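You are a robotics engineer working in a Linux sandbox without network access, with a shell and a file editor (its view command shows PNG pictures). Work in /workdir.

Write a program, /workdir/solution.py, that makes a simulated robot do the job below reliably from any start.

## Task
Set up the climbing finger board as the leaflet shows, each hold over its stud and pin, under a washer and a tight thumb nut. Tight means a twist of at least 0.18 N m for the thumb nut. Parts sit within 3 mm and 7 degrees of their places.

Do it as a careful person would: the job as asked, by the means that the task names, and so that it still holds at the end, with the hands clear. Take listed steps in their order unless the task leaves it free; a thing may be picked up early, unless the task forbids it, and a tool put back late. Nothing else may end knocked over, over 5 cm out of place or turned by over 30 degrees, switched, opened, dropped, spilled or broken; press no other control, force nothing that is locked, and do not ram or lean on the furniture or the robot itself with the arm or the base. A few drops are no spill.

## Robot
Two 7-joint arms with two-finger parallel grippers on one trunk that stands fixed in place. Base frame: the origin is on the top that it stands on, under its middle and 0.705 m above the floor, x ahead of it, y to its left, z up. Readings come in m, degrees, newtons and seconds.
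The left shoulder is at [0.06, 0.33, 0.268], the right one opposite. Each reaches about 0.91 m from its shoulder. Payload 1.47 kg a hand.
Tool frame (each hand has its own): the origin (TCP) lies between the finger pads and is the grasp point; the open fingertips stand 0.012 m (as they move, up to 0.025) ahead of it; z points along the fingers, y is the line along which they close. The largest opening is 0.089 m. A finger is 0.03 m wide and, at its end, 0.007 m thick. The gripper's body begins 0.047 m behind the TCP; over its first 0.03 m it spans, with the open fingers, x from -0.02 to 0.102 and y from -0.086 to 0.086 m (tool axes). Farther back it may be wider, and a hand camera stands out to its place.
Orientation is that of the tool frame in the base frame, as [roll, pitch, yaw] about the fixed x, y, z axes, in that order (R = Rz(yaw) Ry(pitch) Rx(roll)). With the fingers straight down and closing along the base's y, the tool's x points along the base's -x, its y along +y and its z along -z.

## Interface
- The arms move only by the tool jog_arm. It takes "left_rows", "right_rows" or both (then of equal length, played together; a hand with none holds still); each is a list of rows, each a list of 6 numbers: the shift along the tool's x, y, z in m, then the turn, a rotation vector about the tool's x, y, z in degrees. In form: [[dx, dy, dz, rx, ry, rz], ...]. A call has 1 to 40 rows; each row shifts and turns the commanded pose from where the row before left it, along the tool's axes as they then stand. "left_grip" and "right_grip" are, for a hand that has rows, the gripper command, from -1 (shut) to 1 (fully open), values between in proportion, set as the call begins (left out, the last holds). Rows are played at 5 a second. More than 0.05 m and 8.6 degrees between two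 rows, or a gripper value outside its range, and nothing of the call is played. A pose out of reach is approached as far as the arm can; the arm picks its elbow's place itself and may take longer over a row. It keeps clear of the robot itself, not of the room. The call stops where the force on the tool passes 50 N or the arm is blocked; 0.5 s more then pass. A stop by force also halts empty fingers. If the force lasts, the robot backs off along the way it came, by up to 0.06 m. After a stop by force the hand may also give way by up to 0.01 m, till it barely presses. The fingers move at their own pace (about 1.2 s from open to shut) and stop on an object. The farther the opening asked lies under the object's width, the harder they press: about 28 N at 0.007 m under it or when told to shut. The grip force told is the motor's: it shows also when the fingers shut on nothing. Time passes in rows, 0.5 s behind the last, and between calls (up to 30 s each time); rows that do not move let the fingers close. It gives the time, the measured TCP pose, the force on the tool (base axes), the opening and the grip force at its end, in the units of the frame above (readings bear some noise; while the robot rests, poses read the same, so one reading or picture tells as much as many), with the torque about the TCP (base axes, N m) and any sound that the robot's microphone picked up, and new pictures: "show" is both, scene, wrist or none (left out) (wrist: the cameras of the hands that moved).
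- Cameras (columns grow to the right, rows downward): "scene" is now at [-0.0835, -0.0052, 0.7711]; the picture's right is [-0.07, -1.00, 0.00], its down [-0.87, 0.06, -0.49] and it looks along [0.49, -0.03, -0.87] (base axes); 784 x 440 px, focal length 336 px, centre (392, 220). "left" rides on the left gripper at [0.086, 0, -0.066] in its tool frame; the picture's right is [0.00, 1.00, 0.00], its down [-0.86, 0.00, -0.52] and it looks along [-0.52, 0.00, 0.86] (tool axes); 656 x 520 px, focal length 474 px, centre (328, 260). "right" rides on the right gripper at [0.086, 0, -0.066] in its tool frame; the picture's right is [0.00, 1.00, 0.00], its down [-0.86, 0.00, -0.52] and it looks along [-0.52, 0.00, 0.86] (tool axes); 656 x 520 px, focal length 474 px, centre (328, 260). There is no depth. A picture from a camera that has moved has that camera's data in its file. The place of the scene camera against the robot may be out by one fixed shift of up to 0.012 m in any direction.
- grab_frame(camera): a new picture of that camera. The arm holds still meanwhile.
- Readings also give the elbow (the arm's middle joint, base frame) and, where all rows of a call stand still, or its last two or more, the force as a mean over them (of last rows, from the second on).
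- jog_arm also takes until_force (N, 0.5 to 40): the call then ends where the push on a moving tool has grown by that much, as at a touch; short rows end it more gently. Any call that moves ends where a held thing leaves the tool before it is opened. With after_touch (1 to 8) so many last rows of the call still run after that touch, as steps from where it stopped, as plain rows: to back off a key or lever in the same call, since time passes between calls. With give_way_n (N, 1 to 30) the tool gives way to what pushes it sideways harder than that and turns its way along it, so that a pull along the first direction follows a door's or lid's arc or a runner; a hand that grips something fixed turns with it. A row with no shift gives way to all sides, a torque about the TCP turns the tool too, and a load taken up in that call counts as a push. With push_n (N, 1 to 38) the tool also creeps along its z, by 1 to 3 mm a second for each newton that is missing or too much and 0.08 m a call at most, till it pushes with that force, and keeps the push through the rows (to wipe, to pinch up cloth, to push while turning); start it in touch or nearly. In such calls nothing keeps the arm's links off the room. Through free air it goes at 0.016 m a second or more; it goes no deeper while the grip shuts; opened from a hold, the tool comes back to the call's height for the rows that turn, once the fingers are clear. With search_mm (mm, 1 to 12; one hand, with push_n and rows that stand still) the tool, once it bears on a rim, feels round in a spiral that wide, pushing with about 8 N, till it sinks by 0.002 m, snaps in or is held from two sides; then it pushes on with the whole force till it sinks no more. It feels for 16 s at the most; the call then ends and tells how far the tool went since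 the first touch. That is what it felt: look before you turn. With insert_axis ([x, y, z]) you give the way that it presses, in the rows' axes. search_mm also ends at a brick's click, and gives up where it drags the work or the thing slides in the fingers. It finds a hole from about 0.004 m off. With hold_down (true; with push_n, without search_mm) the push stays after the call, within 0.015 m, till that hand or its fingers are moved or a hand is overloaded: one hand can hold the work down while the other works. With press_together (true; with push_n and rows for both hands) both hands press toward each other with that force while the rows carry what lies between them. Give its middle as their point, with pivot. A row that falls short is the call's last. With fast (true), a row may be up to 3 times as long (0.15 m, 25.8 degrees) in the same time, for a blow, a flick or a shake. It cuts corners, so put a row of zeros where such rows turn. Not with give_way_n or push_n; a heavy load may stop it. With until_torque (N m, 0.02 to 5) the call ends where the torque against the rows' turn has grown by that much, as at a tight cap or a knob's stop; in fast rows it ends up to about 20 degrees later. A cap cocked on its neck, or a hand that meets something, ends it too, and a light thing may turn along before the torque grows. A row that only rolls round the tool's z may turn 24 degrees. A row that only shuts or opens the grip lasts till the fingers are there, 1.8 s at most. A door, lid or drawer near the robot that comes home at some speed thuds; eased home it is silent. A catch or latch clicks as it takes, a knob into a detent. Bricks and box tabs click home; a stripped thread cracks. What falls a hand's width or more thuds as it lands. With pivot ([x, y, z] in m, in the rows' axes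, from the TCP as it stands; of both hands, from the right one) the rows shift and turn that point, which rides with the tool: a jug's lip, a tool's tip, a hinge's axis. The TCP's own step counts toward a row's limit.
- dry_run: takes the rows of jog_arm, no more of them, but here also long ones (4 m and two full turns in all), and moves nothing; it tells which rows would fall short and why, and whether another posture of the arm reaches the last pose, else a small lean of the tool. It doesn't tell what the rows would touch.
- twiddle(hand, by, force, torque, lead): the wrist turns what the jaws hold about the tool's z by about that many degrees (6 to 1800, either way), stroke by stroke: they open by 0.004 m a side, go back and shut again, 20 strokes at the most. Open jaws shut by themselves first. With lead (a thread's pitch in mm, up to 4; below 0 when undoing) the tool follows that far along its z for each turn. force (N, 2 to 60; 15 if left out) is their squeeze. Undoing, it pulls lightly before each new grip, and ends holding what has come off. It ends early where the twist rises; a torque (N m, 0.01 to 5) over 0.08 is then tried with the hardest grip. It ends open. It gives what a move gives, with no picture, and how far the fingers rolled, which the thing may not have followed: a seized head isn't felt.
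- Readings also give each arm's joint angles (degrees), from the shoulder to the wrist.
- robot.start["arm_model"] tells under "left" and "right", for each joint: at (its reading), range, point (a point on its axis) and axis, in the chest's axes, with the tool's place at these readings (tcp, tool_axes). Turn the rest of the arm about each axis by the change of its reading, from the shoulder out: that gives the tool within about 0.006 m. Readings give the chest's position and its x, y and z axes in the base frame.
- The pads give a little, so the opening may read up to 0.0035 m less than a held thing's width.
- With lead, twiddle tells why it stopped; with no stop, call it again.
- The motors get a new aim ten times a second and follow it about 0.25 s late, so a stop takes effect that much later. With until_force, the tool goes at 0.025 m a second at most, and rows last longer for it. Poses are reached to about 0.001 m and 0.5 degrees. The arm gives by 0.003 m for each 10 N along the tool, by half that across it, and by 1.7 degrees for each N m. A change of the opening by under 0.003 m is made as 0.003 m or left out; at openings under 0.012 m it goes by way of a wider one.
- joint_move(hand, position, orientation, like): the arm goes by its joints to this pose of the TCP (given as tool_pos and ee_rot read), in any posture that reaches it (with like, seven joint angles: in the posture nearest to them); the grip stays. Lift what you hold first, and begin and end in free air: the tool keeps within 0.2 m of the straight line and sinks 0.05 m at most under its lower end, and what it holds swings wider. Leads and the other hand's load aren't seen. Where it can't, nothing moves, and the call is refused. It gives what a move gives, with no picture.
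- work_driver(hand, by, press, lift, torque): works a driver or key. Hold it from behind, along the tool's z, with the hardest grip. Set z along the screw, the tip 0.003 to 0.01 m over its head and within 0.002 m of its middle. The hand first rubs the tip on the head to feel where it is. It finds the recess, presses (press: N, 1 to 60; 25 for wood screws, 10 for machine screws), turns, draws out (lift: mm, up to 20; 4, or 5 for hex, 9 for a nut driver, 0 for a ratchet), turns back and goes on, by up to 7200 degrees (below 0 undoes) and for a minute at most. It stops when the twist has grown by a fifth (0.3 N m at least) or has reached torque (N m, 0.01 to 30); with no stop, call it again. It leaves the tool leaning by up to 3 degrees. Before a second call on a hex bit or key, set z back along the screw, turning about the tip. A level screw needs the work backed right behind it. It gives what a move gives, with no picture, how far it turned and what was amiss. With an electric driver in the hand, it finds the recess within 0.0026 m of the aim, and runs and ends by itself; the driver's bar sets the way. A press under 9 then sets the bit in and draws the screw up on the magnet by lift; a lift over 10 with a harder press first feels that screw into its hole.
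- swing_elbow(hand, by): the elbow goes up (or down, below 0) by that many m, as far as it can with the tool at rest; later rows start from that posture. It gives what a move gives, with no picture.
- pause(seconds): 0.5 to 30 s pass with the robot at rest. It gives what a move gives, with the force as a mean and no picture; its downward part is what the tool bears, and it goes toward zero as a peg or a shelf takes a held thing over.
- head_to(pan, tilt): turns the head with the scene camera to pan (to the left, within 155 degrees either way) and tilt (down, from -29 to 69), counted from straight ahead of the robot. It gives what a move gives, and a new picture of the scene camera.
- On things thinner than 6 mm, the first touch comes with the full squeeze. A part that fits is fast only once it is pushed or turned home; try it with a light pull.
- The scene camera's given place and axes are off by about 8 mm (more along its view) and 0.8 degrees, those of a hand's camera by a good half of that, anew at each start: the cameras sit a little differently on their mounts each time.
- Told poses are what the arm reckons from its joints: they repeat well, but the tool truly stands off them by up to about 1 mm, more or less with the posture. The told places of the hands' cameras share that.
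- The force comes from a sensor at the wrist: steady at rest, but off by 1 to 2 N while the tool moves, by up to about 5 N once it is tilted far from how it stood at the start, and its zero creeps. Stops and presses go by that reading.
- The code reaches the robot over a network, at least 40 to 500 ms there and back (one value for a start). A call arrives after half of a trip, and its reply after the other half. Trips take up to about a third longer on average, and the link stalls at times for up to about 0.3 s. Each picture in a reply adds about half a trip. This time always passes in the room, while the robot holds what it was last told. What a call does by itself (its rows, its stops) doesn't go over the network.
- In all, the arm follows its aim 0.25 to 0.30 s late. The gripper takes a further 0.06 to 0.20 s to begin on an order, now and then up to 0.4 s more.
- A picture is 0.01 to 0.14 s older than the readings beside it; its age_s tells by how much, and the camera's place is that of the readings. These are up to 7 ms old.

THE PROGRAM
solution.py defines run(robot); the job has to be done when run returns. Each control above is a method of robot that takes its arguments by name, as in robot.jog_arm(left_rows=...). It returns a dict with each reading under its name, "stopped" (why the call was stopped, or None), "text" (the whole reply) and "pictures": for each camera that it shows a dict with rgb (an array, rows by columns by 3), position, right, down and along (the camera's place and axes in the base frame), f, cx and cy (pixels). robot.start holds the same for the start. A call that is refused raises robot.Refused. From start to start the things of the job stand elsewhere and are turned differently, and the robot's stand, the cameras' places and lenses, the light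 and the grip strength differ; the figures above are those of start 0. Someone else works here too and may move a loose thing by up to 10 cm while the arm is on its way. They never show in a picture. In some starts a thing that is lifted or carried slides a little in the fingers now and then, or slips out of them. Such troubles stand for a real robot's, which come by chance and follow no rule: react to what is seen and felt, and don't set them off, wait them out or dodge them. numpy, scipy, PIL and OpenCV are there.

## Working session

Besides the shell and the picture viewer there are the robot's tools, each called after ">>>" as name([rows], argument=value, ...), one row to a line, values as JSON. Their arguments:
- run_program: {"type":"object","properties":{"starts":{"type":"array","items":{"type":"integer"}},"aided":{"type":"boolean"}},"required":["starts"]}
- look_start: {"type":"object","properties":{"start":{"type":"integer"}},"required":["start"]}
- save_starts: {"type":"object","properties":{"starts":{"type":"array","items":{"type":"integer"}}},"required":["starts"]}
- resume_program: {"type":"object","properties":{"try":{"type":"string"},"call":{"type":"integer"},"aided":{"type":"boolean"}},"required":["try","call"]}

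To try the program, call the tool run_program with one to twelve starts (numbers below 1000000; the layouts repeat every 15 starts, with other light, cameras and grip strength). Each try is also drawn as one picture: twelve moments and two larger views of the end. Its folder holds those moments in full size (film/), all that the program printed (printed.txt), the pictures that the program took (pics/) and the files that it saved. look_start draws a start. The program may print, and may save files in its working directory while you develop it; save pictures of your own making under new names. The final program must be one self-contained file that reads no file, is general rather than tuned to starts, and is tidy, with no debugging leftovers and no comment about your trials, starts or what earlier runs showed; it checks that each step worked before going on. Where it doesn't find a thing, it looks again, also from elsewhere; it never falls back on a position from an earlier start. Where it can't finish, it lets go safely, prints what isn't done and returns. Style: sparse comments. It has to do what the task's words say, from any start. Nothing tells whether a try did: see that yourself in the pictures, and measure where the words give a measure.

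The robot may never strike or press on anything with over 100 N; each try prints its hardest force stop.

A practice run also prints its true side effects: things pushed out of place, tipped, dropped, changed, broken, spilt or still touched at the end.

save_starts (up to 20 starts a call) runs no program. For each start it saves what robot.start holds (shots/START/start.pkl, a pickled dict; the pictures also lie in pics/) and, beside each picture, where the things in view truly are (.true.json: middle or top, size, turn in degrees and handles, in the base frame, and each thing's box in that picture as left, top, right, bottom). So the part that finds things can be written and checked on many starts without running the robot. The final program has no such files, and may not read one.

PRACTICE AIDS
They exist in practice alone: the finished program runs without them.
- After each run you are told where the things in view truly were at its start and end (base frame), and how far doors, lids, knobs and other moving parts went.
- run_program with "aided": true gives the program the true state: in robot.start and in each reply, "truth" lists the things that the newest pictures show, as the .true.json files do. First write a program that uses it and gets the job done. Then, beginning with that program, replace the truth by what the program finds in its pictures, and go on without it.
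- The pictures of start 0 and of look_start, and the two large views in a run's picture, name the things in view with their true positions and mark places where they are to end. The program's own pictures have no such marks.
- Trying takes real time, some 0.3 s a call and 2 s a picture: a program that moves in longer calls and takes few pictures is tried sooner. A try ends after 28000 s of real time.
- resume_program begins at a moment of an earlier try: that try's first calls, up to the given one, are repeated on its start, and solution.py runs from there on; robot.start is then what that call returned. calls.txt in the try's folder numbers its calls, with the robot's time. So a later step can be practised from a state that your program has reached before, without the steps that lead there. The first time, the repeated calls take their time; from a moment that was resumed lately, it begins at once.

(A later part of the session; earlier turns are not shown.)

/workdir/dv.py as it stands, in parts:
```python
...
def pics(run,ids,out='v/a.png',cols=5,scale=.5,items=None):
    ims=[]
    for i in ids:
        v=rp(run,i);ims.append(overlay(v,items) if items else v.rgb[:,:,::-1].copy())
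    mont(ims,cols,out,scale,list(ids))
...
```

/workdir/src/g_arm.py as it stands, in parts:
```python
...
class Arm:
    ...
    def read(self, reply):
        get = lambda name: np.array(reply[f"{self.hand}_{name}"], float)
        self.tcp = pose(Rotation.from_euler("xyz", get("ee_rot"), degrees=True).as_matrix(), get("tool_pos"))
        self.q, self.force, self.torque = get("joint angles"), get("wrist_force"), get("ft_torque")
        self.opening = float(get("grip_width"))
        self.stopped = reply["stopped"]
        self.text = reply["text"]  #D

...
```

```bash
cd /workdir; grep -n -i -E "STEP|TROUBLE|washer" runs/037_start106/log.txt | cut -c1-200 | sed -n 1,140p
```

```text
27:[86 p28 t148 c49] STEP 0
41:[109 p33 t204 c50] STEP 1
54:[131 p38 t246 c57] STEP 2
67:[153 p43 t286 c59] STEP 3
79:[182 p48 t338 c61] STEP 4
92:[205 p53 t384 c67] STEP 5
105:[228 p58 t427 c69] STEP 6
106:[228 p58 t427 c70] PLAN washer True right cost 3.3 p[685.8 149.3 40.5] r[180.0 20.0 -165.2] -> p[303.6 50.1 80.1] r[-180.0 20.0 -180.0] open 36
107:[232 p59 t434 c70] track washer p[683.6 148.6 16.1] r[-0.0 0.0 1.6] sc 0.81 h 0.85 seen 1.00 last 0.81 moved 0.2 turn 1.6
108:[234 p60 t438 c70] track washer p[683.1 148.6 16.6] r[0.0 0.0 -0.6] sc 0.80 h 0.76 seen 1.00 last 0.79 moved 0.7 turn 0.6
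111:[241 p61 t451 c70] in hand washer [-0.7   0.16 -0.3 ] [-0.  -0.9  0. ] sc 0.92 h 0.93 seen 0.75 open 21.6
112:[241 p61 t451 c70] in hand washer [-0.13  0.11 -0.58] [-0.03 -0.92  0.01] sc 0.93 h 0.93 seen 0.76 open 21.6
118:[250 p64 t462 c71] seen_at washer p[-0.3 0.4 0.4] r[-1.2 -1.7 -0.8] sc 0.77 h 0.79 seen 1.00
119:[250 p64 t462 c71] STEP 7
120:[250 p64 t462 c72] PLAN washer True right cost 4.5 p[718.4 188.3 41.2] r[-180.0 40.0 -165.1] -> p[449.4 211.4 80.4] r[-180.0 40.1 -180.0] open 36
121:[253 p65 t469 c72] track washer p[723.2 189.1 16.2] r[-0.0 0.0 1.1] sc 0.79 h 0.65 seen 1.00 last 0.80 moved 1.7 turn 1.1
122:[255 p66 t473 c72] track washer p[722.8 189.1 16.5] r[0.0 0.0 1.7] sc 0.84 h 0.67 seen 1.00 last 0.91 moved 0.5 turn 1.7
125:[262 p67 t485 c73] in hand washer [-0.03  0.05 -0.75] [-0.06  0.81  0.  ] sc 0.95 h 0.95 seen 0.61 open 21.6
134:[271 p68 t497 c73] in hand washer [ 0.3   0.03 -0.03] [-0.03  0.26  0.  ] sc 0.96 h 0.96 seen 0.62 open 21.6
143:[280 p69 t509 c73] in hand washer [ 0.27 -0.   -0.03] [-0.04  1.03  0.  ] sc 0.94 h 0.94 seen 0.63 open 21.6
157:[296 p72 t531 c74] seen_at washer p[-0.4 0.3 0.3] r[0.5 0.3 -1.5] sc 0.88 h 0.87 seen 1.00
158:[296 p72 t531 c74] STEP 8
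159:[297 p72 t537 c78] PLAN washer True left cost 3.5 p[770.1 226.8 39.8] r[180.0 -10.0 -44.8] -> p[383.9 -30.5 78.6] r[-180.0 -9.9 -30.0] open 36
160:[300 p73 t544 c78] track washer p[764.8 230.5 15.8] r[0.0 0.0 0.8] sc 0.81 h 0.81 seen 1.00 last 0.82 moved 1.1 turn 0.8
169:[309 p74 t555 c78] track washer p[765.2 230.8 16.4] r[-0.0 -0.0 1.8] sc 0.80 h 0.90 seen 1.00 last 0.86 moved 0.7 turn 1.8
184:[329 p75 t578 c78] in hand washer [0.08 0.12 0.26] [ 0.12  1.38 -0.01] sc 0.89 h 0.82 seen 0.80 open 21.9
190:[338 p78 t589 c79] seen_at washer p[0.2 -0.4 0.9] r[-2.2 -0.2 -0.2] sc 0.79 h 0.77 seen 1.00
191:[338 p78 t589 c79] STEP 9
192:[340 p78 t594 c83] TROUBLE no grasp reaches the washer
193:[344 p79 t604 c84] look_around [-0.   -0.3   0.01] 1 [('washer', array([  -2.65, -304.47,    5.1 ]))] 17
194:[352 p82 t615 c85] look_around [-0.   -0.3   0.01] 3 [('washer', array([  -2.65, -304.47,    5.1 ]))] 17
195:[354 p83 t618 c86] look_around [-0.  -0.3  0. ] 1 [('washer', array([  -2.65, -304.47,    5.1 ]))] 17
214:[418 p98 t788 c142] SHOVE washer left None
215:[418 p98 t788 c142] TROUBLE no grasp reaches the washer
217:[425 p101 t798 c148] PLAN washer True left cost 3.7 p[702.7 359.6 47.3] r[-170.6 5.4 29.8] -> p[521.5 132.7 77.0] r[-179.9 -0.0 30.0] open 36
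218:[428 p102 t808 c148] track washer p[706.1 364.8 24.3] r[0.0 -0.0 -8.4] sc 0.06 h 0.05 seen 1.00 last 0.06 moved 2.7 turn 10.8
219:[428 p102 t808 c148] TROUBLE the washer is not where it was
221:[435 p105 t818 c150] PLAN washer True left cost 1.9 p[561.0 311.0 45.8] r[180.0 30.3 24.4] -> p[530.1 137.7 77.0] r[-179.9 -0.0 30.0] open 36
222:[437 p106 t825 c150] track washer p[552.1 307.1 26.2] r[-15.6 24.5 -10.9] sc 0.35 h 0.41 seen 1.00 last 0.37 moved 1.6 turn 1.8
223:[439 p107 t828 c150] track washer p[551.6 307.1 26.3] r[-21.2 25.1 -11.7] sc 0.27 h 0.29 seen 1.00 last 0.29 moved 0.5 turn 5.5
224:[439 p107 t828 c150] TROUBLE the washer is not where it was
226:[447 p110 t839 c154] PLAN washer True left cost 2.5 p[544.4 302.8 47.7] r[180.0 -24.0 37.1] -> p[538.8 142.7 77.0] r[-179.9 -0.0 30.0] open 36
227:[449 p111 t844 c154] track washer p[546.1 302.2 21.7] r[7.9 -22.0 -3.3] sc 0.45 h 0.38 seen 1.00 last 0.44 moved 1.3 turn 8.2
228:[451 p112 t848 c154] track washer p[546.3 302.6 21.7] r[7.9 -21.0 1.0] sc 0.40 h 0.32 seen 1.00 last 0.42 moved 0.5 turn 3.4
230:[454 p112 t854 c154] TROUBLE the fingers missed the washer
231:[462 p115 t863 c157] look_around [0.55 0.3  0.02] 3 [('washer', array([545.6 , 302.36,  23.53]))] 17
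258:[511 p124 t965 c183] PLAN washer True left cost 1.8 p[674.8 231.1 43.8] r[180.0 13.6 -178.1] -> p[530.1 137.7 77.0] r[179.9 -0.1 150.0] open 36
259:[515 p125 t975 c183] track washer p[679.6 231.3 21.9] r[0.0 -0.0 2.1] sc 0.00 h 0.00 seen 1.00 last 0.00 moved 0.0 turn 13.6
260:[515 p125 t975 c183] TROUBLE the washer is not where it was
262:[521 p128 t982 c191] PLAN washer True left cost 9.1 p[805.7 270.3 43.0] r[-180.0 -15.0 -14.7] -> p[524.0 137.7 80.0] r[-179.9 -15.0 -0.0] open 36
263:[523 p129 t995 c192] track washer p[813.5 268.9 18.1] r[-0.0 -0.0 -4.4] sc 0.91 h 0.92 seen 1.00 last 0.90 moved 1.8 turn 1.9
273:[533 p130 t1006 c192] track washer p[813.4 269.0 17.6] r[-0.0 -0.0 -7.9] sc 0.81 h 0.86 seen 1.00 last 0.77 moved 0.5 turn 1.7
280:[539 p130 t1014 c192] TROUBLE the fingers missed the washer
309:[587 p139 t1087 c202] PLAN washer True left cost 4.5 p[811.9 268.6 42.1] r[-180.0 30.0 135.3] -> p[528.1 138.9 81.2] r[179.9 29.9 150.0] open 36
310:[590 p140 t1092 c202] track washer p[813.1 267.0 16.6] r[0.0 0.0 -4.5] sc 0.75 h 0.86 seen 1.00 last 0.76 moved 0.6 turn 1.9
318:[598 p141 t1102 c202] track washer p[812.6 267.2 17.1] r[0.0 0.0 -3.6] sc 0.83 h 0.85 seen 1.00 last 0.88 moved 0.8 turn 2.8
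332:[617 p142 t1125 c202] in hand washer [-0.09  0.06 -0.39] [-0.19  2.55 -0.01] sc 0.99 h 0.99 seen 0.63 open 21.6
345:[632 p145 t1144 c203] seen_at washer p[0.4 -0.3 0.1] r[-3.0 -1.2 -1.1] sc 0.73 h 0.79 seen 1.00
346:[632 p145 t1144 c203] STEP 10
380:[670 p153 t1371 c207] STEP 11
413:[708 p161 t1601 c211] STEP 12
439:[748 p169 t1842 c215] STEP 13
484:[801 p177 t2086 c219] STEP 14
496:[821 p182 t2123 c221] STEP 15
510:[843 p187 t2166 c222] STEP 16
```

```bash
cd /workdir; sed -n 1,27p runs/037_start106/log.txt | cut -c1-260; sed -n 190,312p runs/037_start106/log.txt | cut -c1-220; cat src/f_room.py
```

```text
[35 p16 t50 c33] trays [(np.float64(1.53), np.float64(0.97), 'mat', [211.0, -148.0]), (np.float64(1.42), np.float64(0.86), 'tray', [211.0, -148.0]), (np.float64(1.35), np.float64(0.79), 'tray', [211.0, -148.0]), (np.float64(1.3), np.float64(0.74), 'mat', [226.
[51 p22 t110 c34] hemmed [  41.5   48.3  -24.2   59.    22.2  107.  -132.8] gap 35.2 real 37.0 z 165.6
[52 p22 t110 c34] hemmed [  41.5   47.1  -24.8   60.1   22.6  106.1 -130.5] gap 37.7 real 39.3 z 170.9
[53 p22 t112 c34] hemmed [  41.2   46.   -25.3   61.2   23.1  105.2 -128.9] gap 40.0 real 41.5 z 176.4
[54 p22 t113 c34] hemmed [  40.9   45.   -25.8   62.    23.8  104.4 -126.8] gap 42.0 real 43.5 z 182.1
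[55 p22 t114 c34] hemmed [  40.9   43.7  -26.4   63.3   24.3  103.2 -125. ] gap 44.3 real 46.1 z 187.4
[56 p22 t115 c34] hemmed [  40.8   42.7  -27.    64.2   24.6  102.5 -122.8] gap 46.3 real 48.1 z 192.5
[57 p22 t116 c34] hemmed [  40.8   41.5  -27.6   65.2   25.   101.5 -120.7] gap 48.5 real 50.4 z 198.7
[58 p22 t117 c34] hemmed [  40.8   40.4  -28.2   66.3   25.4  100.2 -118.9] gap 50.8 real 52.6 z 203.9
[59 p22 t118 c34] hemmed [  40.9   39.4  -28.8   67.1   25.6   99.1 -116.8] gap 52.8 real 54.5 z 209.4
[60 p22 t119 c34] hemmed [  40.9   38.5  -29.4   67.8   25.9   98.3 -115. ] gap 54.3 real 56.2 z 214.3
[61 p22 t120 c34] hemmed [  41.1   37.2  -30.    69.    26.2   97.  -112.9] gap 56.9 real 58.7 z 220.8
[62 p22 t121 c34] hemmed [  41.2   36.2  -30.6   70.1   26.5   95.7 -110.7] gap 58.6 real 60.6 z 225.5
[63 p22 t122 c34] hemmed [  41.3   35.5  -31.2   70.1   26.5   95.1 -108.6] gap 60.0 real 62.0 z 232.0
[64 p22 t123 c34] hemmed [  41.5   34.5  -31.8   71.2   26.7   93.8 -106.5] gap 61.9 real 63.9 z 236.9
[65 p22 t124 c34] hemmed [  43.3   33.9  -35.1   72.1   28.2   92.9 -105. ] gap 62.7 real 65.0 z 242.8
[66 p22 t125 c34] hemmed [  43.5   33.1  -35.6   72.9   28.3   91.8 -102.9] gap 64.4 real 66.5 z 247.7
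[67 p22 t126 c34] hemmed [  43.9   32.3  -36.3   73.3   28.1   90.7 -100.5] gap 65.8 real 68.0 z 253.8
[68 p22 t127 c34] hemmed [ 44.2  31.6 -36.9  73.9  28.2  89.6 -98.4] gap 67.3 real 69.3 z 259.0
[69 p22 t128 c34] hemmed [ 44.5  30.6 -37.6  74.7  28.1  88.3 -96.4] gap 68.9 real 71.2 z 264.6
[70 p22 t129 c34] hemmed [ 45.   29.7 -38.2  75.5  28.   86.8 -94. ] gap 70.6 real 72.8 z 269.6
[71 p22 t130 c34] hemmed [ 45.4  29.2 -38.9  75.7  27.6  86.  -91.5] gap 71.5 real 73.8 z 275.0
[72 p22 t131 c34] hemmed [ 45.8  28.5 -39.5  76.3  27.4  84.7 -89.5] gap 72.9 real 75.1 z 280.7
[73 p22 t132 c34] hemmed [ 46.2  27.8 -40.2  76.8  27.3  83.4 -87.1] gap 74.2 real 76.3 z 286.4
[74 p22 t133 c34] hemmed [ 46.5  27.3 -40.8  77.   27.1  82.6 -84.4] gap 75.3 real 77.3 z 292.0
[86 p28 t148 c49] trays [(np.float64(2.28), np.float64(1.4), 'tray', [657.0, 298.0]), (np.float64(1.72), np.float64(1.16), 'mat', [657.0, 299.0]), (np.float64(1.63), np.float64(0.75), 'tray', [667.0, 288.0]), (np.float64(1.57), np.float64(1.01), 'tray', [657.0
[86 p28 t148 c49] STEP 0
[338 p78 t589 c79] seen_at washer p[0.2 -0.4 0.9] r[-2.2 -0.2 -0.2] sc 0.79 h 0.77 seen 1.00
[338 p78 t589 c79] STEP 9
[340 p78 t594 c83] TROUBLE no grasp reaches the washer
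[344 p79 t604 c84] look_around [-0.   -0.3   0.01] 1 [('washer', array([  -2.65, -304.47,    5.1 ]))] 17
[352 p82 t615 c85] look_around [-0.   -0.3   0.01] 3 [('washer', array([  -2.65, -304.47,    5.1 ]))] 17
[354 p83 t618 c86] look_around [-0.  -0.3  0. ] 1 [('washer', array([  -2.65, -304.47,    5.1 ]))] 17
[363 p86 t631 c89] look_around [0.62 0.34 0.  ] 3 [] 17
[364 p86 t644 c108] PLAN peg False left cost 1.1 p[580.7 278.8 79.3] r[180.0 -0.0 75.3] -> p[239.3 -76.8 80.0] r[180.0 -0.0 75.3] open 39
[366 p87 t658 c108] track peg p[580.3 278.7 8.2] r[-0.0 -0.0 -4.9] sc 1.00 h 1.00 seen 1.00 last 1.00 moved 0.5 turn 1.3
[368 p88 t660 c108] track peg p[580.3 278.3 8.2] r[-0.0 -0.0 -4.6] sc 1.00 h 1.00 seen 1.00 last 1.00 moved 0.4 turn 1.6
[370 p88 t665 c108] closed 24.8 of 25.0 F [-0.7  0.   0.6] p[-0.4 0.1 -0.9] r[0.1 0.1 0.0]
[371 p88 t668 c108] lifted [0.  0.1 0. ]
[377 p89 t678 c108] in hand peg [0.85 0.19 0.42] [ 0.1  -0.57  0.09] sc 1.00 h 1.00 seen 0.58 open 24.8
[379 p89 t683 c108]    left jog_arm {'until_force': 3} | stopped in row 12 (left hand): the force on the tool changed by as much as was asked; the commanded  | left joints allow a turn about the tool's z of: [320.0, -70.
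[390 p92 t698 c108] look_around [ 0.24 -0.08  0.04] 3 [] 17
[391 p92 t702 c126] PLAN thumb nut False left cost 0.9 p[514.2 336.5 36.7] r[-180.0 -0.0 125.5] -> p[302.9 -112.3 37.3] r[-180.0 -0.0 80.5] open 42
[394 p93 t724 c126] track thumb nut p[513.9 336.9 8.6] r[0.0 0.0 -99.5] sc 0.98 h 1.00 seen 1.00 last 0.98 moved 0.5 turn 0.0
[396 p94 t728 c126] track thumb nut p[513.8 337.0 9.3] r[-0.0 0.0 -99.2] sc 0.87 h 0.93 seen 1.00 last 0.83 moved 0.7 turn 0.3
[398 p94 t732 c126] closed 29.2 of 28.4 F [-0.7 -0.2  0.6] p[-0.5 0.2 -0.3] r[-0.2 -0.1 0.1]
[399 p94 t734 c126] lifted [ 0.  -0.2 -0.2]
[403 p95 t744 c126] in hand thumb nut [ 0.71  0.22 -0.11] [-0.26 -0.79 -0.16] sc 0.76 h 0.72 seen 0.72 open 29.2
[403 p95 t744 c126] in hand thumb nut [ 0.4   0.16 -0.09] [-0.32 -1.36 -0.2 ] sc 0.75 h 0.93 seen 0.72 open 29.2
[405 p95 t749 c126]    left jog_arm {'until_force': 3} | stopped in row 12 (left hand): the force on the tool changed by as much as was asked; the commanded  | left joints allow a turn about the tool's z of: [360.0, -70.
[416 p98 t767 c127] look_around [ 0.3  -0.11  0.02] 3 [] 17
[418 p98 t788 c142] SHOVE washer left None
[418 p98 t788 c142] TROUBLE no grasp reaches the washer
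[425 p101 t798 c145] look_around [0.55 0.3  0.02] 3 [] 17
[425 p101 t798 c148] PLAN washer True left cost 3.7 p[702.7 359.6 47.3] r[-170.6 5.4 29.8] -> p[521.5 132.7 77.0] r[-179.9 -0.0 30.0] open 36
[428 p102 t808 c148] track washer p[706.1 364.8 24.3] r[0.0 -0.0 -8.4] sc 0.06 h 0.05 seen 1.00 last 0.06 moved 2.7 turn 10.8
[428 p102 t808 c148] TROUBLE the washer is not where it was
[435 p105 t818 c150] look_around [0.71 0.37 0.03] 3 [] 17
[435 p105 t818 c150] PLAN washer True left cost 1.9 p[561.0 311.0 45.8] r[180.0 30.3 24.4] -> p[530.1 137.7 77.0] r[-179.9 -0.0 30.0] open 36
[437 p106 t825 c150] track washer p[552.1 307.1 26.2] r[-15.6 24.5 -10.9] sc 0.35 h 0.41 seen 1.00 last 0.37 moved 1.6 turn 1.8
[439 p107 t828 c150] track washer p[551.6 307.1 26.3] r[-21.2 25.1 -11.7] sc 0.27 h 0.29 seen 1.00 last 0.29 moved 0.5 turn 5.5
[439 p107 t828 c150] TROUBLE the washer is not where it was
[447 p110 t839 c153] look_around [0.55 0.31 0.03] 3 [] 17
[447 p110 t839 c154] PLAN washer True left cost 2.5 p[544.4 302.8 47.7] r[180.0 -24.0 37.1] -> p[538.8 142.7 77.0] r[-179.9 -0.0 30.0] open 36
[449 p111 t844 c154] track washer p[546.1 302.2 21.7] r[7.9 -22.0 -3.3] sc 0.45 h 0.38 seen 1.00 last 0.44 moved 1.3 turn 8.2
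[451 p112 t848 c154] track washer p[546.3 302.6 21.7] r[7.9 -21.0 1.0] sc 0.40 h 0.32 seen 1.00 last 0.42 moved 0.5 turn 3.4
[453 p112 t852 c154] closed 12.7 of 22.0 F [-2.2  0.9  0.2] p[0.3 -0.3 0.5] r[0.1 -0.3 0.1]
[454 p112 t854 c154] TROUBLE the fingers missed the washer
[462 p115 t863 c157] look_around [0.55 0.3  0.02] 3 [('washer', array([545.6 , 302.36,  23.53]))] 17
[468 p118 t874 c160] look_around [0.55 0.3  0.02] 3 [] 17
[469 p118 t889 c181] PLAN thumb nut False left cost 1.6 p[679.4 231.2 36.7] r[180.0 -0.0 92.1] -> p[352.3 -161.8 37.3] r[180.0 -0.0 92.1] open 42
[471 p119 t905 c181] track thumb nut p[679.8 231.0 8.6] r[-0.0 -0.0 166.6] sc 0.98 h 1.00 seen 1.00 last 0.98 moved 0.5 turn 0.6
[472 p119 t907 c181] hemmed [ 151.8  -52.  -124.7   81.9  -43.8   69.2  124.5] gap 54.7 real 64.1 z 107.7
[473 p119 t908 c181] hemmed [ 152.   -52.8 -125.2   82.4  -44.5   68.1  124.8] gap 51.0 real 60.1 z 97.2
[474 p119 t910 c181] hemmed [ 152.1  -53.6 -125.7   82.7  -45.2   67.1  125.1] gap 46.1 real 56.3 z 86.8
[475 p119 t911 c181] hemmed [ 152.2  -54.5 -126.2   83.1  -45.9   66.1  125.5] gap 41.3 real 51.2 z 76.1
[476 p119 t912 c181] hemmed [ 152.6  -55.4 -126.8   83.   -46.6   65.2  125.8] gap 36.0 real 46.1 z 65.6
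[477 p119 t913 c181] hemmed [ 152.8  -56.2 -127.3   83.4  -47.2   64.2  126.3] gap 31.5 real 41.4 z 55.4
[478 p120 t913 c181] track thumb nut p[679.7 231.0 8.7] r[0.0 -0.0 166.7] sc 0.86 h 0.93 seen 1.00 last 0.80 moved 0.2 turn 0.1
[479 p120 t915 c181] hemmed [ 152.6  -56.2 -127.2   83.5  -47.2   64.2  126.1] gap 32.1 real 41.6 z 55.7
[480 p120 t916 c181] hemmed [ 152.9  -57.1 -127.8   83.5  -47.9   63.4  126.4] gap 27.0 real 36.5 z 46.2
[481 p120 t917 c182] hemmed [ 153.2  -57.9 -128.3   83.5  -48.5   62.6  126.7] gap 22.3 real 31.9 z 36.4
[482 p120 t918 c182] closed 29.2 of 28.4 F [-1.  -0.3  0.1] p[-0.2 -0.1 0.4] r[0.1 0.0 -0.3]
[483 p120 t920 c182] hemmed [ 152.9  -57.1 -127.6   83.4  -47.9   63.5  126.5] gap 26.8 real 36.5 z 46.3
[484 p120 t921 c182] hemmed [ 152.6  -56.4 -127.1   83.4  -47.5   64.3  126.3] gap 30.6 real 40.5 z 54.9
[484 p120 t921 c182] lifted [-0.2  0.  -0.2]
[485 p120 t922 c182] hemmed [ 152.3  -55.5 -126.4   83.3  -46.9   65.3  126. ] gap 35.7 real 45.6 z 66.0
[486 p120 t923 c182] hemmed [ 152.1  -54.7 -125.7   82.9  -46.3   66.4  125.7] gap 39.9 real 50.2 z 76.8
[487 p120 t924 c182] hemmed [ 151.8  -53.8 -125.    82.7  -45.6   67.5  125.5] gap 45.4 real 55.4 z 88.2
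[488 p120 t925 c182] hemmed [ 151.8  -53.2 -124.4   82.   -45.1   68.7  125.1] gap 48.3 real 58.0 z 98.7
[489 p120 t926 c182] hemmed [ 151.5  -52.4 -123.8   81.6  -44.5   69.8  124.8] gap 52.4 real 62.1 z 109.5
[490 p120 t927 c182] hemmed [ 151.5  -51.7 -123.2   80.8  -43.9   71.1  124.4] gap 55.0 real 65.2 z 120.9
[497 p121 t940 c182] in hand thumb nut [ 0.59  0.17 -0.27] [ 0.05 -1.51 -0.38] sc 0.72 h 0.71 seen 0.72 open 29.2
[497 p121 t940 c182] in hand thumb nut [ 0.59  0.11 -0.36] [-0.05 -1.86 -0.29] sc 0.76 h 0.90 seen 0.72 open 29.2
[510 p124 t962 c182] look_around [ 0.35 -0.16  0.02] 3 [] 17
[511 p124 t965 c183] PLAN washer True left cost 1.8 p[674.8 231.1 43.8] r[180.0 13.6 -178.1] -> p[530.1 137.7 77.0] r[179.9 -0.1 150.0] open 36
[515 p125 t975 c183] track washer p[679.6 231.3 21.9] r[0.0 -0.0 2.1] sc 0.00 h 0.00 seen 1.00 last 0.00 moved 0.0 turn 13.6
[515 p125 t975 c183] TROUBLE the washer is not where it was
[521 p128 t982 c186] look_around [0.68 0.23 0.02] 3 [] 17
[521 p128 t982 c191] PLAN washer True left cost 9.1 p[805.7 270.3 43.0] r[-180.0 -15.0 -14.7] -> p[524.0 137.7 80.0] r[-179.9 -15.0 -0.0] open 36
[523 p129 t995 c192] track washer p[813.5 268.9 18.1] r[-0.0 -0.0 -4.4] sc 0.91 h 0.92 seen 1.00 last 0.90 moved 1.8 turn 1.9
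[524 p129 t996 c192]    left swing_elbow {'by': 0.03} | None | left hand out of reach, approached as far as the arm can: row 1 F [-1.4 -0.5 -0.4] z117.5
[525 p129 t998 c192] hemmed [ 168.5  -57.4 -151.8   59.7  -25.2   53.4   -0.1] gap 33.3 real 36.6 z 107.1
[526 p129 t999 c192] hemmed [ 168.5  -58.2 -151.8   60.   -25.7   52.3    0.2] gap 29.2 real 35.0 z 96.8
[527 p129 t1000 c192] hemmed [ 167.1  -59.7 -149.2   60.   -29.    52.     1.4] gap 19.4 real 26.9 z 87.4
[528 p129 t1001 c192]    left swing_elbow {'by': 0.03} | None | left hand out of reach, approached as far as the arm can: row 1 F [-1.4 -0.4 -0.5] z87.2
[529 p129 t1002 c192] hemmed [ 169.2  -59.7 -153.4   60.1  -25.    50.3   -0.2] gap 22.5 real 30.2 z 77.2
[530 p129 t1004 c192]    left swing_elbow {'by': 0.03} | None | left hand out of reach, approached as far as the arm can: row 1 F [-1.4 -0.4 -0.5] z77.1
[531 p129 t1005 c192] hemmed [ 173.6  -59.  -161.8   60.7  -16.3   47.8   -3.9] gap 28.3 real 28.7 z 66.4
[532 p129 t1006 c192] hemmed [ 172.4  -60.4 -159.5   60.4  -19.2   47.3   -2.7] gap 25.3 real 26.8 z 56.3
[533 p130 t1006 c192] track washer p[813.4 269.0 17.6] r[-0.0 -0.0 -7.9] sc 0.81 h 0.86 seen 1.00 last 0.77 moved 0.5 turn 1.7
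[534 p130 t1007 c192] hemmed [ 172.4  -60.4 -159.6   60.5  -19.2   47.2   -2.7] gap 25.3 real 26.8 z 55.9
[535 p130 t1008 c192] hemmed [ 170.5  -61.9 -156.    60.1  -23.6   47.4   -0.8] gap 14.0 real 21.4 z 49.4
[536 p130 t1010 c192]    left swing_elbow {'by': 0.03} | None | left hand out of reach, approached as far as the arm can: row 1 F [-1.4 -0.3 -0.4] z48.9
[537 p130 t1011 c192] hemmed [ 175.2  -60.9 -164.8   60.7  -13.7   45.3   -5.1] gap 22.9 real 23.4 z 42.6
[538 p130 t1013 c192]    left jog_arm {'left_grip': -0.7303370786516854} | stopped in row 1 (left hand): the held thing left the tool; the commanded pose is now the measured o | left joints allow a turn about the tool's 
[538 p130 t1013 c192] closed 11.9 of 22.0 F [-1.8 -0.3  0.6] p[1.8 -0.4 -3.7] r[-0.1 -0.0 0.0]
[539 p130 t1014 c192] TROUBLE the fingers missed the washer
[540 p130 t1016 c192] hemmed [ 174.8  -59.4 -164.2   60.8  -14.    46.4   -5. ] gap 26.2 real 26.9 z 58.5
[541 p130 t1017 c192] hemmed [ 173.2  -58.8 -161.2   60.7  -16.9   47.9   -3.7] gap 29.2 real 29.5 z 70.2
[542 p130 t1018 c192] hemmed [ 173.   -58.1 -160.6   60.   -17.    49.4   -3.7] gap 30.7 real 31.1 z 82.4
[543 p130 t1019 c192] hemmed [ 171.4  -57.7 -157.5   59.7  -20.    50.9   -2.4] gap 33.2 real 33.3 z 93.3
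[544 p130 t1020 c192] hemmed [ 171.4  -57.  -156.9   58.9  -20.    52.5   -2.4] gap 34.6 real 34.7 z 106.4
[545 p130 t1021 c192] hemmed [ 169.5  -56.8 -153.2   58.5  -23.5   54.2   -1.1] gap 36.9 real 36.8 z 117.5
[552 p133 t1030 c192] look_around [0.81 0.27 0.02] 3 [] 17
[554 p133 t1037 c200] PLAN peg False left cost 2.6 p[769.7 281.9 79.1] r[180.0 -10.0 45.3] -> p[634.0 218.8 79.6] r[-180.0 -10.0 45.3] open 39
[556 p134 t1044 c200] track peg p[770.7 282.7 8.0] r[0.0 0.0 -2.1] sc 1.00 h 1.00 seen 1.00 last 1.00 moved 1.3 turn 4.7
[557 p134 t1046 c200] hemmed [ 166.1  -57.7 -141.5   59.4  -43.    68.8   68.8] gap 24.6 real 33.1 z 111.5
[558 p135 t1046 c200] track peg p[770.6 282.7 7.6] r[0.0 0.0 0.3] sc 1.00 h 1.00 seen 1.00 last 1.00 moved 0.4 turn 2.4
[559 p135 t1048 c200] hemmed [ 166.5  -58.  -141.5   58.8  -43.    69.1   68.8] gap 23.5 real 31.7 z 111.4
[560 p135 t1049 c200]    left swing_elbow {'by': 0.03} | None |  F [-2.2  0.1 -0.5] z111.7
[561 p135 t1050 c200] hemmed [ 175.   -54.1 -160.    61.   -26.8   62.7   63.2] gap 37.8 real 37.8 z 100.7
[562 p135 t1052 c200] hemmed [ 173.3  -55.4 -156.8   61.4  -30.2   62.3   64.9] gap 36.3 real 36.4 z 89.1
[563 p135 t1053 c200] hemmed [ 173.   -56.2 -156.8   62.   -30.8   61.    65.3] gap 34.9 real 35.0 z 77.4
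[564 p135 t1054 c200] closed 24.3 of 25.0 F [-1.9 -0.5 -0.3] p[0.4 -0.5 0.6] r[-0.1 -0.2 -0.1]
[565 p135 t1056 c200] hemmed [ 171.3  -56.2 -153.2   61.2  -33.6   63.1   66.1] gap 36.2 real 36.4 z 89.1
[566 p135 t1057 c200] hemmed [ 171.2  -55.5 -152.7   60.7  -33.4   64.3   65.9] gap 37.9 real 37.9 z 100.1
[567 p135 t1058 c200] hemmed [ 169.8  -55.5 -149.6   60.   -35.8   66.2   66.5] gap 39.1 real 39.2 z 110.9
[567 p135 t1058 c200] lifted [ 0.  -0.1 -0.2]
[568 p135 t1059 c200] hemmed [ 168.6  -55.6 -146.5   59.2  -38.    68.2   67. ] gap 38.9 real 40.1 z 120.7
[569 p135 t1060 c200] hemmed [ 168.7  -55.4 -146.1   57.9  -37.8   69.6   66.5] gap 39.7 real 40.4 z 130.8
[570 p135 t1061 c200] hemmed [ 167.6  -55.7 -142.7   56.8  -40.3   71.9   67.1] gap 36.4 real 40.8 z 142.5
[571 p135 t1062 c200] hemmed [ 167.8  -55.3 -142.4   55.8  -40.1   73.2   66.7] gap 38.0 real 41.4 z 152.3
[572 p135 t1063 c200] hemmed [ 167.9  -54.9 -142.    54.6  -40.    74.6   66.2] gap 40.5 real 42.1 z 163.6
[575 p136 t1070 c201] in hand peg [-0.07  0.12  0.21] [ 0.02  0.1  -0.13] sc 1.00 h 1.00 seen 0.55 open 24.3
[587 p139 t1087 c201] look_around [0.64 0.22 0.04] 3 [] 17
[587 p139 t1087 c202] PLAN washer True left cost 4.5 p[811.9 268.6 42.1] r[-180.0 30.0 135.3] -> p[528.1 138.9 81.2] r[179.9 29.9 150.0] open 36
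[590 p140 t1092 c202] track washer p[813.1 267.0 16.6] r[0.0 0.0 -4.5] sc 0.75 h 0.86 seen 1.00 last 0.76 moved 0.6 turn 1.9
[591 p140 t1095 c202] hemmed [ 161.1  -55.1 -149.8   70.6   -3.1   37.6  132.5] gap 48.6 real 48.8 z 107.4
[592 p140 t1096 c202] hemmed [ 159.4  -56.9 -147.    70.7   -7.2   36.8  134.2] gap 41.4 real 46.6 z 97.1
# ---------------------------------------------------------------- obstacles

LEAFLET_SIDE = np.array([[-0.003, 0.0], [0.149, 0.265], [0.193, 0.0]])    # foot, top edge and heel
LEAFLET_HALF_WIDTH = 0.213
MAST = [((0, 0, 0), (0, 0, .07), .05), ((-.05, 0, .115), (.05, 0, .115), .035),
        ((0, 0, .11), (-.16, 0, .74), .03), ((-.16, 0, .78), (-.08, 0, .78), .11)]
ARM_FOOT = [post([(67, 0), (67, 14)], 0, 0), post([(49, 0), (49, 200)], 0, 0)]
CLUTTER_HEIGHT = 0.23
PARTS_HEIGHT = 0.085
COMPASS = turn(2, np.arange(0, 360, 22.5))[:, :2, 0]


def to_segment(points, a, b):
    t = np.clip((points - a) @ (b - a) / ((b - a) @ (b - a)), 0, 1)
    return np.linalg.norm(points - a - t[..., None] * (b - a), axis=-1)


class Solid:
    """A prism around a shape."""

    def __init__(self, shape, T):
        self.back = inv(T)
        self.walls = (shape.points[:, :2] @ COMPASS.T).max(0)
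        self.low, self.high = shape.points[:, 2].min(), shape.height
        points = apply(T, shape.points)
        self.box = points.min(0) - 0.005, points.max(0) + 0.005

    def beside(self, points):
        return (apply(self.back, points)[..., :2] @ COMPASS.T - self.walls).max(-1)

    def gap(self, points):
        z, side = points @ self.back[2, :3] + self.back[2, 3], self.beside(points)
        cap = np.maximum(z - self.high, self.low - z)
        return np.hypot(np.maximum(side, 0), np.maximum(cap, 0)) + np.minimum(np.maximum(side, cap), 0)


class Part:
    def __init__(self, shape, T):
        self.shape = shape
        self.placed = self.doubted = self.moved = self.studied = self.tightened = False
        self.failures = []    # tool poses of the grasps that came to nothing
        self.sought = None    # the pose around which it was last looked for in vain
        self.move(T)

    def move(self, T):
        self.pose, self.solid, self.middle = T, Solid(self.shape, T), apply(T, self.shape.middle)


class Room:
    """What is known of the bench. Until the leaflet is found, nothing under its height counts as free."""

    def __init__(self):
        self.board = self.leaflet = None
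        self.trays = {}    # the mat or tray at each hand's end of the board, with its pose
        self.slabs, self.posts, self.feet, self.parts = [], [], [], []

    def set_board(self, T):
        for part in self.parts:
            if part.placed:
                part.move(T @ inv(self.board) @ part.pose)
        self.board, panels = T, [(BOARD, T), *self.trays.values()]
        self.slabs = [Solid(*panel) for panel in panels]
        self.posts = [Solid(post, place) for shape, place in panels for post in shape.posts]

    def set_tray(self, hand, shape, T):
        self.trays[hand] = shape, T
        self.set_board(self.board)

    def on_board(self, point):
        return self.slabs[0].beside(point) < 0

    def in_hole(self, shape, T):
        """Whether a part at T is a peg that stands or leans in one of the board's holes."""
        foot = apply(inv(self.board), T[:3, 3])
        off = np.linalg.norm(np.array(PEG_HOLES) * MM - foot[:2], axis=1).min()
        return shape is PEG and T[2, 2] > 0.7 and off < 9 * MM and 0 < foot[2] < BOARD_TOP + 3 * MM

    def leaflet_gap(self, points):
        if self.leaflet is None:
            return np.ones(points.shape[:-1])
        p = apply(inv(self.leaflet), points)
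        foot, top, heel = LEAFLET_SIDE
        side = np.minimum(to_segment(p[..., 1:], foot, top), to_segment(p[..., 1:], top, heel))
        side = np.where(p[..., 2] < np.interp(p[..., 1], *LEAFLET_SIDE.T), 0, side)
        return np.hypot(side, np.maximum(np.abs(p[..., 0]) - LEAFLET_HALF_WIDTH, 0))

    def clearance(self, points):
        """Distance to the camera mast and the leaflet's stand."""
        mast = np.min([to_segment(points, np.array(a), np.array(b)) - r for a, b, r in MAST], 0)
        return np.minimum(mast, self.leaflet_gap(points))

    def headroom(self, points):
        """Distance to the unknown things that may stand away from the board, the mat and the tray."""
        if self.leaflet is None:
            return points[..., 2] - LEAFLET_SIDE[1, 1]
        gap = points[..., 2] - CLUTTER_HEIGHT
        low = gap < 0.08
        inside = 0.14 - np.min([slab.beside(points[low]) for slab in self.slabs], 0)
        gap[low] = np.hypot(np.maximum(inside, 0), np.maximum(gap[low], 0))
        return gap

    def gap(self, points, solids, horizon):
        """Distance to the nearest of the solids, up to the horizon."""
        flat = points.reshape(-1, 3)
        gap, low, high = np.full(len(flat), horizon), flat.min(0) - horizon, flat.max(0) + horizon
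        for solid in solids:
            if (solid.box[0] < high).all() and (solid.box[1] > low).all():
                near = ((flat > solid.box[0] - horizon) & (flat < solid.box[1] + horizon)).all(1)
                gap[near] = np.minimum(gap[near], solid.gap(flat[near]))
        return gap.reshape(points.shape[:-1])

    def things(self, but=None):
        return self.posts + self.feet + [part.solid for part in self.parts if part is not but]

    def settled(self, shape, T):
        """T moved onto the surface that the part all but rests on."""
        tops = [top for kind, place in self.trays.values() if kind is TRAY
                for top in apply(place, np.array(PEDESTALS) * MM)]
        for top in tops if shape is WASHER and T[2, 2] > 0.95 else ():
            off = T[:3, 3] - top
            if np.linalg.norm(off[:2]) < 7 * MM and abs(off[2]) < 14 * MM:
                return pose(p=top + np.clip(off, -1.2 * MM, 1.2 * MM) * (1, 1, 0))
        points = apply(T, shape.points)
        gap = min(points[:, 2].min(), self.gap(points, self.slabs, 0.02).min())
        return shifted(T, -UP * gap) if -6 * MM < gap < 3.5 * MM and not self.in_hole(shape, T) else T

    def bears(self, part):
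        """Whether a part could be lying there: on something, and not inside anything."""
        if self.in_hole(part.shape, part.pose):
            return True
        points = apply(part.pose, np.vstack([part.shape.points, (part.shape.points + part.shape.middle) / 2]))
        others = [p.solid for p in self.parts if not p.doubted]
        under = min(points[:, 2].min(), self.gap(points, self.slabs + self.posts + others, 0.02).min())
        sunk = min(points[:, 2].min(), self.gap(points, self.slabs, 0.02).min())
        return under < 5 * MM and sunk > -3 * MM and self.clearance(part.middle) > 4 * MM

    def hand_gaps(self, T, openings, but):
        """How far the hand stays from the surfaces under it and from the things around it."""
        points = apply(T, np.vstack([finger_points(round(w, 3)) for w in openings] + [BODY_POINTS]))
        low = points[points[:, 2] < 0.1]
        tall = self.clearance(points[::17]).min() - 2 * MM
        if tall < 0.02:
            tall = self.clearance(points[::2]).min() - 2 * MM
        if not len(low):
            return 0.02, tall
        return (min(low[:, 2].min(), self.gap(low, self.slabs, 0.01).min()),
                min(tall, self.gap(low, self.things(but), 0.01).min()))


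class Assembly:
    """The board with the rungs and holds on it, to be fitted as one shape; all parts hide what is behind them."""
    middle = BOARD.middle
    corners = BOARD.points[BOARD.points[:, 2] > 0][[0, 1, 3, 2, 0]]

    def __init__(self, room):
        self.room = room
        self.pieces = [(BOARD, np.eye(4), None)] + [(part.shape, inv(room.board) @ part.pose, part)
                                                    for part in room.parts if part.placed and not part.shape.round]

    def border(self, eye, spacing):
        for a, b in zip(self.corners, self.corners[1:]):
            P = beads(a, b, 3 * spacing)[1:-1]
            yield P, unit(np.cross(eye - P, b - a)), "any"

    def edges(self, eye, spacing):
        steps, found = np.arange(0.002, 0.11, 0.004), []
        for shape, T, part in self.pieces:
            others = [other.solid for other in self.room.parts if other is not part]
            groups = shape.edges(apply(inv(T), eye), spacing) + ([] if part else list(self.border(eye, spacing)))
            for P, N, inside in groups:
                if len(P):
                    P = apply(T, P)
                    rays = apply(self.room.board, P[:, None] + unit(eye - P)[:, None] * steps[:, None])
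                    shown = (self.room.gap(rays, others, 2 * MM) > np.minimum(0.15 * steps - MM, 1.5 * MM)).all(1)
                    found.append((P[shown], N[shown] @ T[:3, :3].T, inside))
        return found


def lattice(corners, spacing):
    """Points on the faces of a six-sided body, whose eight corners are given as by block."""
    c = corners.reshape(2, 2, 2, 3)
    counts = [int(np.linalg.norm(np.diff(c, axis=k), axis=-1).max() / spacing) + 2 for k in range(3)]
    a, b, d = (np.linspace((1, 0), (0, 1), n) for n in counts)
    shell = np.ones(counts, bool)
    shell[1:-1, 1:-1, 1:-1] = False
    return np.einsum("ai,bj,dk,ijkn->abdn", a, b, d, c)[shell]


@lru_cache(None)
def finger_points(opening):
    return np.vstack([lattice(piece, 0.0045 if k % 4 < 2 else 0.009) for k, piece in enumerate(finger_bodies(opening))])


BODY_POINTS = np.vstack([lattice(piece, 0.011) for piece in (
    np.vstack([block((-22, 26), (-53, 53), (-45,)), block((-40, 38), (-50, 50), (-150,))]),
    block((-59, -30), (-17, 17), (-123, -79)),
    np.vstack([block((20, 35), (-6, 6), (-125,)), block((72, 92), (-6, 6), (-88,))]),
    block((-17, 17), (-16, 16), (-17, 17)) @ turn(1, CAMERA_TILT) + (0.092, 0, -0.078))])
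```

```bash
cd /workdir; python -c "
exec(open('dv.py').read())
pics('037_start106',list(range(16,28))+[98,99,100,101,126,127,128,130],cols=5,scale=.55)
"; cat src/e0_fit.py
```

```text
# ---------------------------------------------------------------- fitting shapes to pictures

LOOSE = (20, 20, 20, 40, 40, 40)    # doubts about a pose: shifts in mm, then turns in degrees


@dataclass(eq=False)
class Fit:
    shape: Shape
    pose: np.ndarray
    score: float    # the share of the edges in view that were found where they belong
    seen: float    # the share of the edges that were in view
    holes: float    # the score of the holes' rims alone

    @property
    def merit(self):
        return self.score + 0.5 * self.holes

    @property
    def convincing(self):
        return self.score > 0.55 and (self.shape.round or self.holes > 0.45)


def doubt_weights(doubts):
    return 1 / np.r_[np.array(doubts[:3]) * MM, np.radians(doubts[3:])]


def match_edges(shape, T, view, reach):
    """For each edge point in view: its place, the change of its pixel offset per metre, that offset, its weight,
    whether it is of a hole, and whether the part's colour ends near it."""
    camera = view.camera
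    spacing = max(max(3, reach / 2) / view.scale(apply(T, shape.middle)), 0.6 * MM)
    groups = shape.edges(apply(inv(T), view.eye), spacing)
    found, total = [np.zeros((0, 10))], sum(len(group[0]) for group in groups)
    for inside in {group[2] for group in groups}:
        P = apply(T, np.vstack([group[0] for group in groups if group[2] == inside]))
        N = np.vstack([group[1] for group in groups if group[2] == inside]) @ T[:3, :3].T
        pixels, depth = view.project(P), (P - view.eye) @ camera[:3, 2]
        shown = view.sees(P) & (depth > 0.03)
        if shown.any():
            P, N, pixels, across = P[shown], N[shown], pixels[shown], N[shown] @ camera[:3, :2]
            offset, weight = view.find_edges(pixels, unit(across), reach, inside)
            ends = np.zeros(len(P))
            if inside in VIVID:
                within, beyond = (view.sample(view.likeness(inside), pixels + unit(across) * k) for k in (-5, 2))
                ends = within * (1 - beyond)
            gain = N * (view.f / depth[shown] / np.linalg.norm(across, axis=1))[:, None]
            found.append(np.c_[P, gain, offset, weight, np.full(len(P), inside in ("hole", "bore")), ends])
    return np.vstack(found), total


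def fit(shape, T, views, doubts=LOOSE, axes=np.eye(3), reaches=(10, 6, 4, 2.5, 2), calibrate=False):
    """Lays a shape's edges on those of the pictures. Each picture may be a little off its told place.

    With calibrate, the mount of the camera that took them is found as well.
    """
    first, arm = T, views[0].arm
    count = 14 + 3 * len(views)    # pose, mount, bloom of outlines and of holes, shifts of the pictures
    prior = np.diag(np.r_[doubt_weights(doubts), doubt_weights((5, 5, 5, 0.6, 0.6, 0.6)) * (1 if calibrate else 1e4),
                          1 / 0.55, 1 / 0.55, np.full(count - 14, 1 / (0.3 * MM if len(views) > 1 else 1e-6))])
    prior[:6, :6] = prior[:6, :6] @ np.kron(np.eye(2), axes.T)
    for reach in reaches:
        centre = apply(T, shape.middle)
        J, matches, total = [], [], 0
        for k, view in enumerate(views):
            found, size = match_edges(shape, T, view, reach)
            P, gain = found[:, :3], found[:, 3:6]
            rows = np.zeros((len(found), count))
            rows[:, :6] = np.c_[gain, np.cross(P - centre, gain)]
            rows[:, 6:12] = -np.c_[gain @ view.tool[:3, :3], np.cross(P - view.eye, gain) @ view.tool[:3, :3]]
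            rows[:, 12:14] = np.c_[1 - found[:, 8], found[:, 8]]
            rows[:, 14 + 3 * k:17 + 3 * k] = gain
            J.append(rows)
            matches.append(found)
            total += size if len(found) else 0
        J, (offset, weight, hole, ends) = np.vstack(J), np.vstack(matches)[:, 6:].T
        if len(J) < 12:
            return Fit(shape, T, 0.0, 0.0, 0.0)
        astray = np.r_[centre - apply(first, shape.middle), rotvec(T[:3, :3] @ first[:3, :3].T),
                       arm.mount[:3, 3] - MOUNT[:3, 3], rotvec(arm.mount[:3, :3] @ MOUNT[:3, :3].T),
                       np.zeros(count - 12)]
        astray[6:12] *= calibrate
        x, stiffness = np.zeros(count), prior.T @ prior
        for width in np.array([4, 2, 1, 1]) * max(reach / 4, 0.6):
            w = weight / (1 + ((offset - J @ x) / width) ** 2) ** 2 / max(reach / 2, 1) ** 2
            x = np.linalg.solve(J.T @ (J * w[:, None]) + stiffness, J.T @ (w * offset) - stiffness @ astray)
        T = nudged(T @ pose(p=shape.middle), x[:6]) @ pose(p=-shape.middle)
        if calibrate:
            arm.mount = nudged(arm.mount, x[6:12])
    good = np.maximum(weight * ramp(np.abs(offset - J @ x), 1.4, 0.7), 0.6 * ends)
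    return Fit(shape, T, good.mean(), len(good) / total, (good @ hole + 4 * good.mean()) / (hole.sum() + 4))
```

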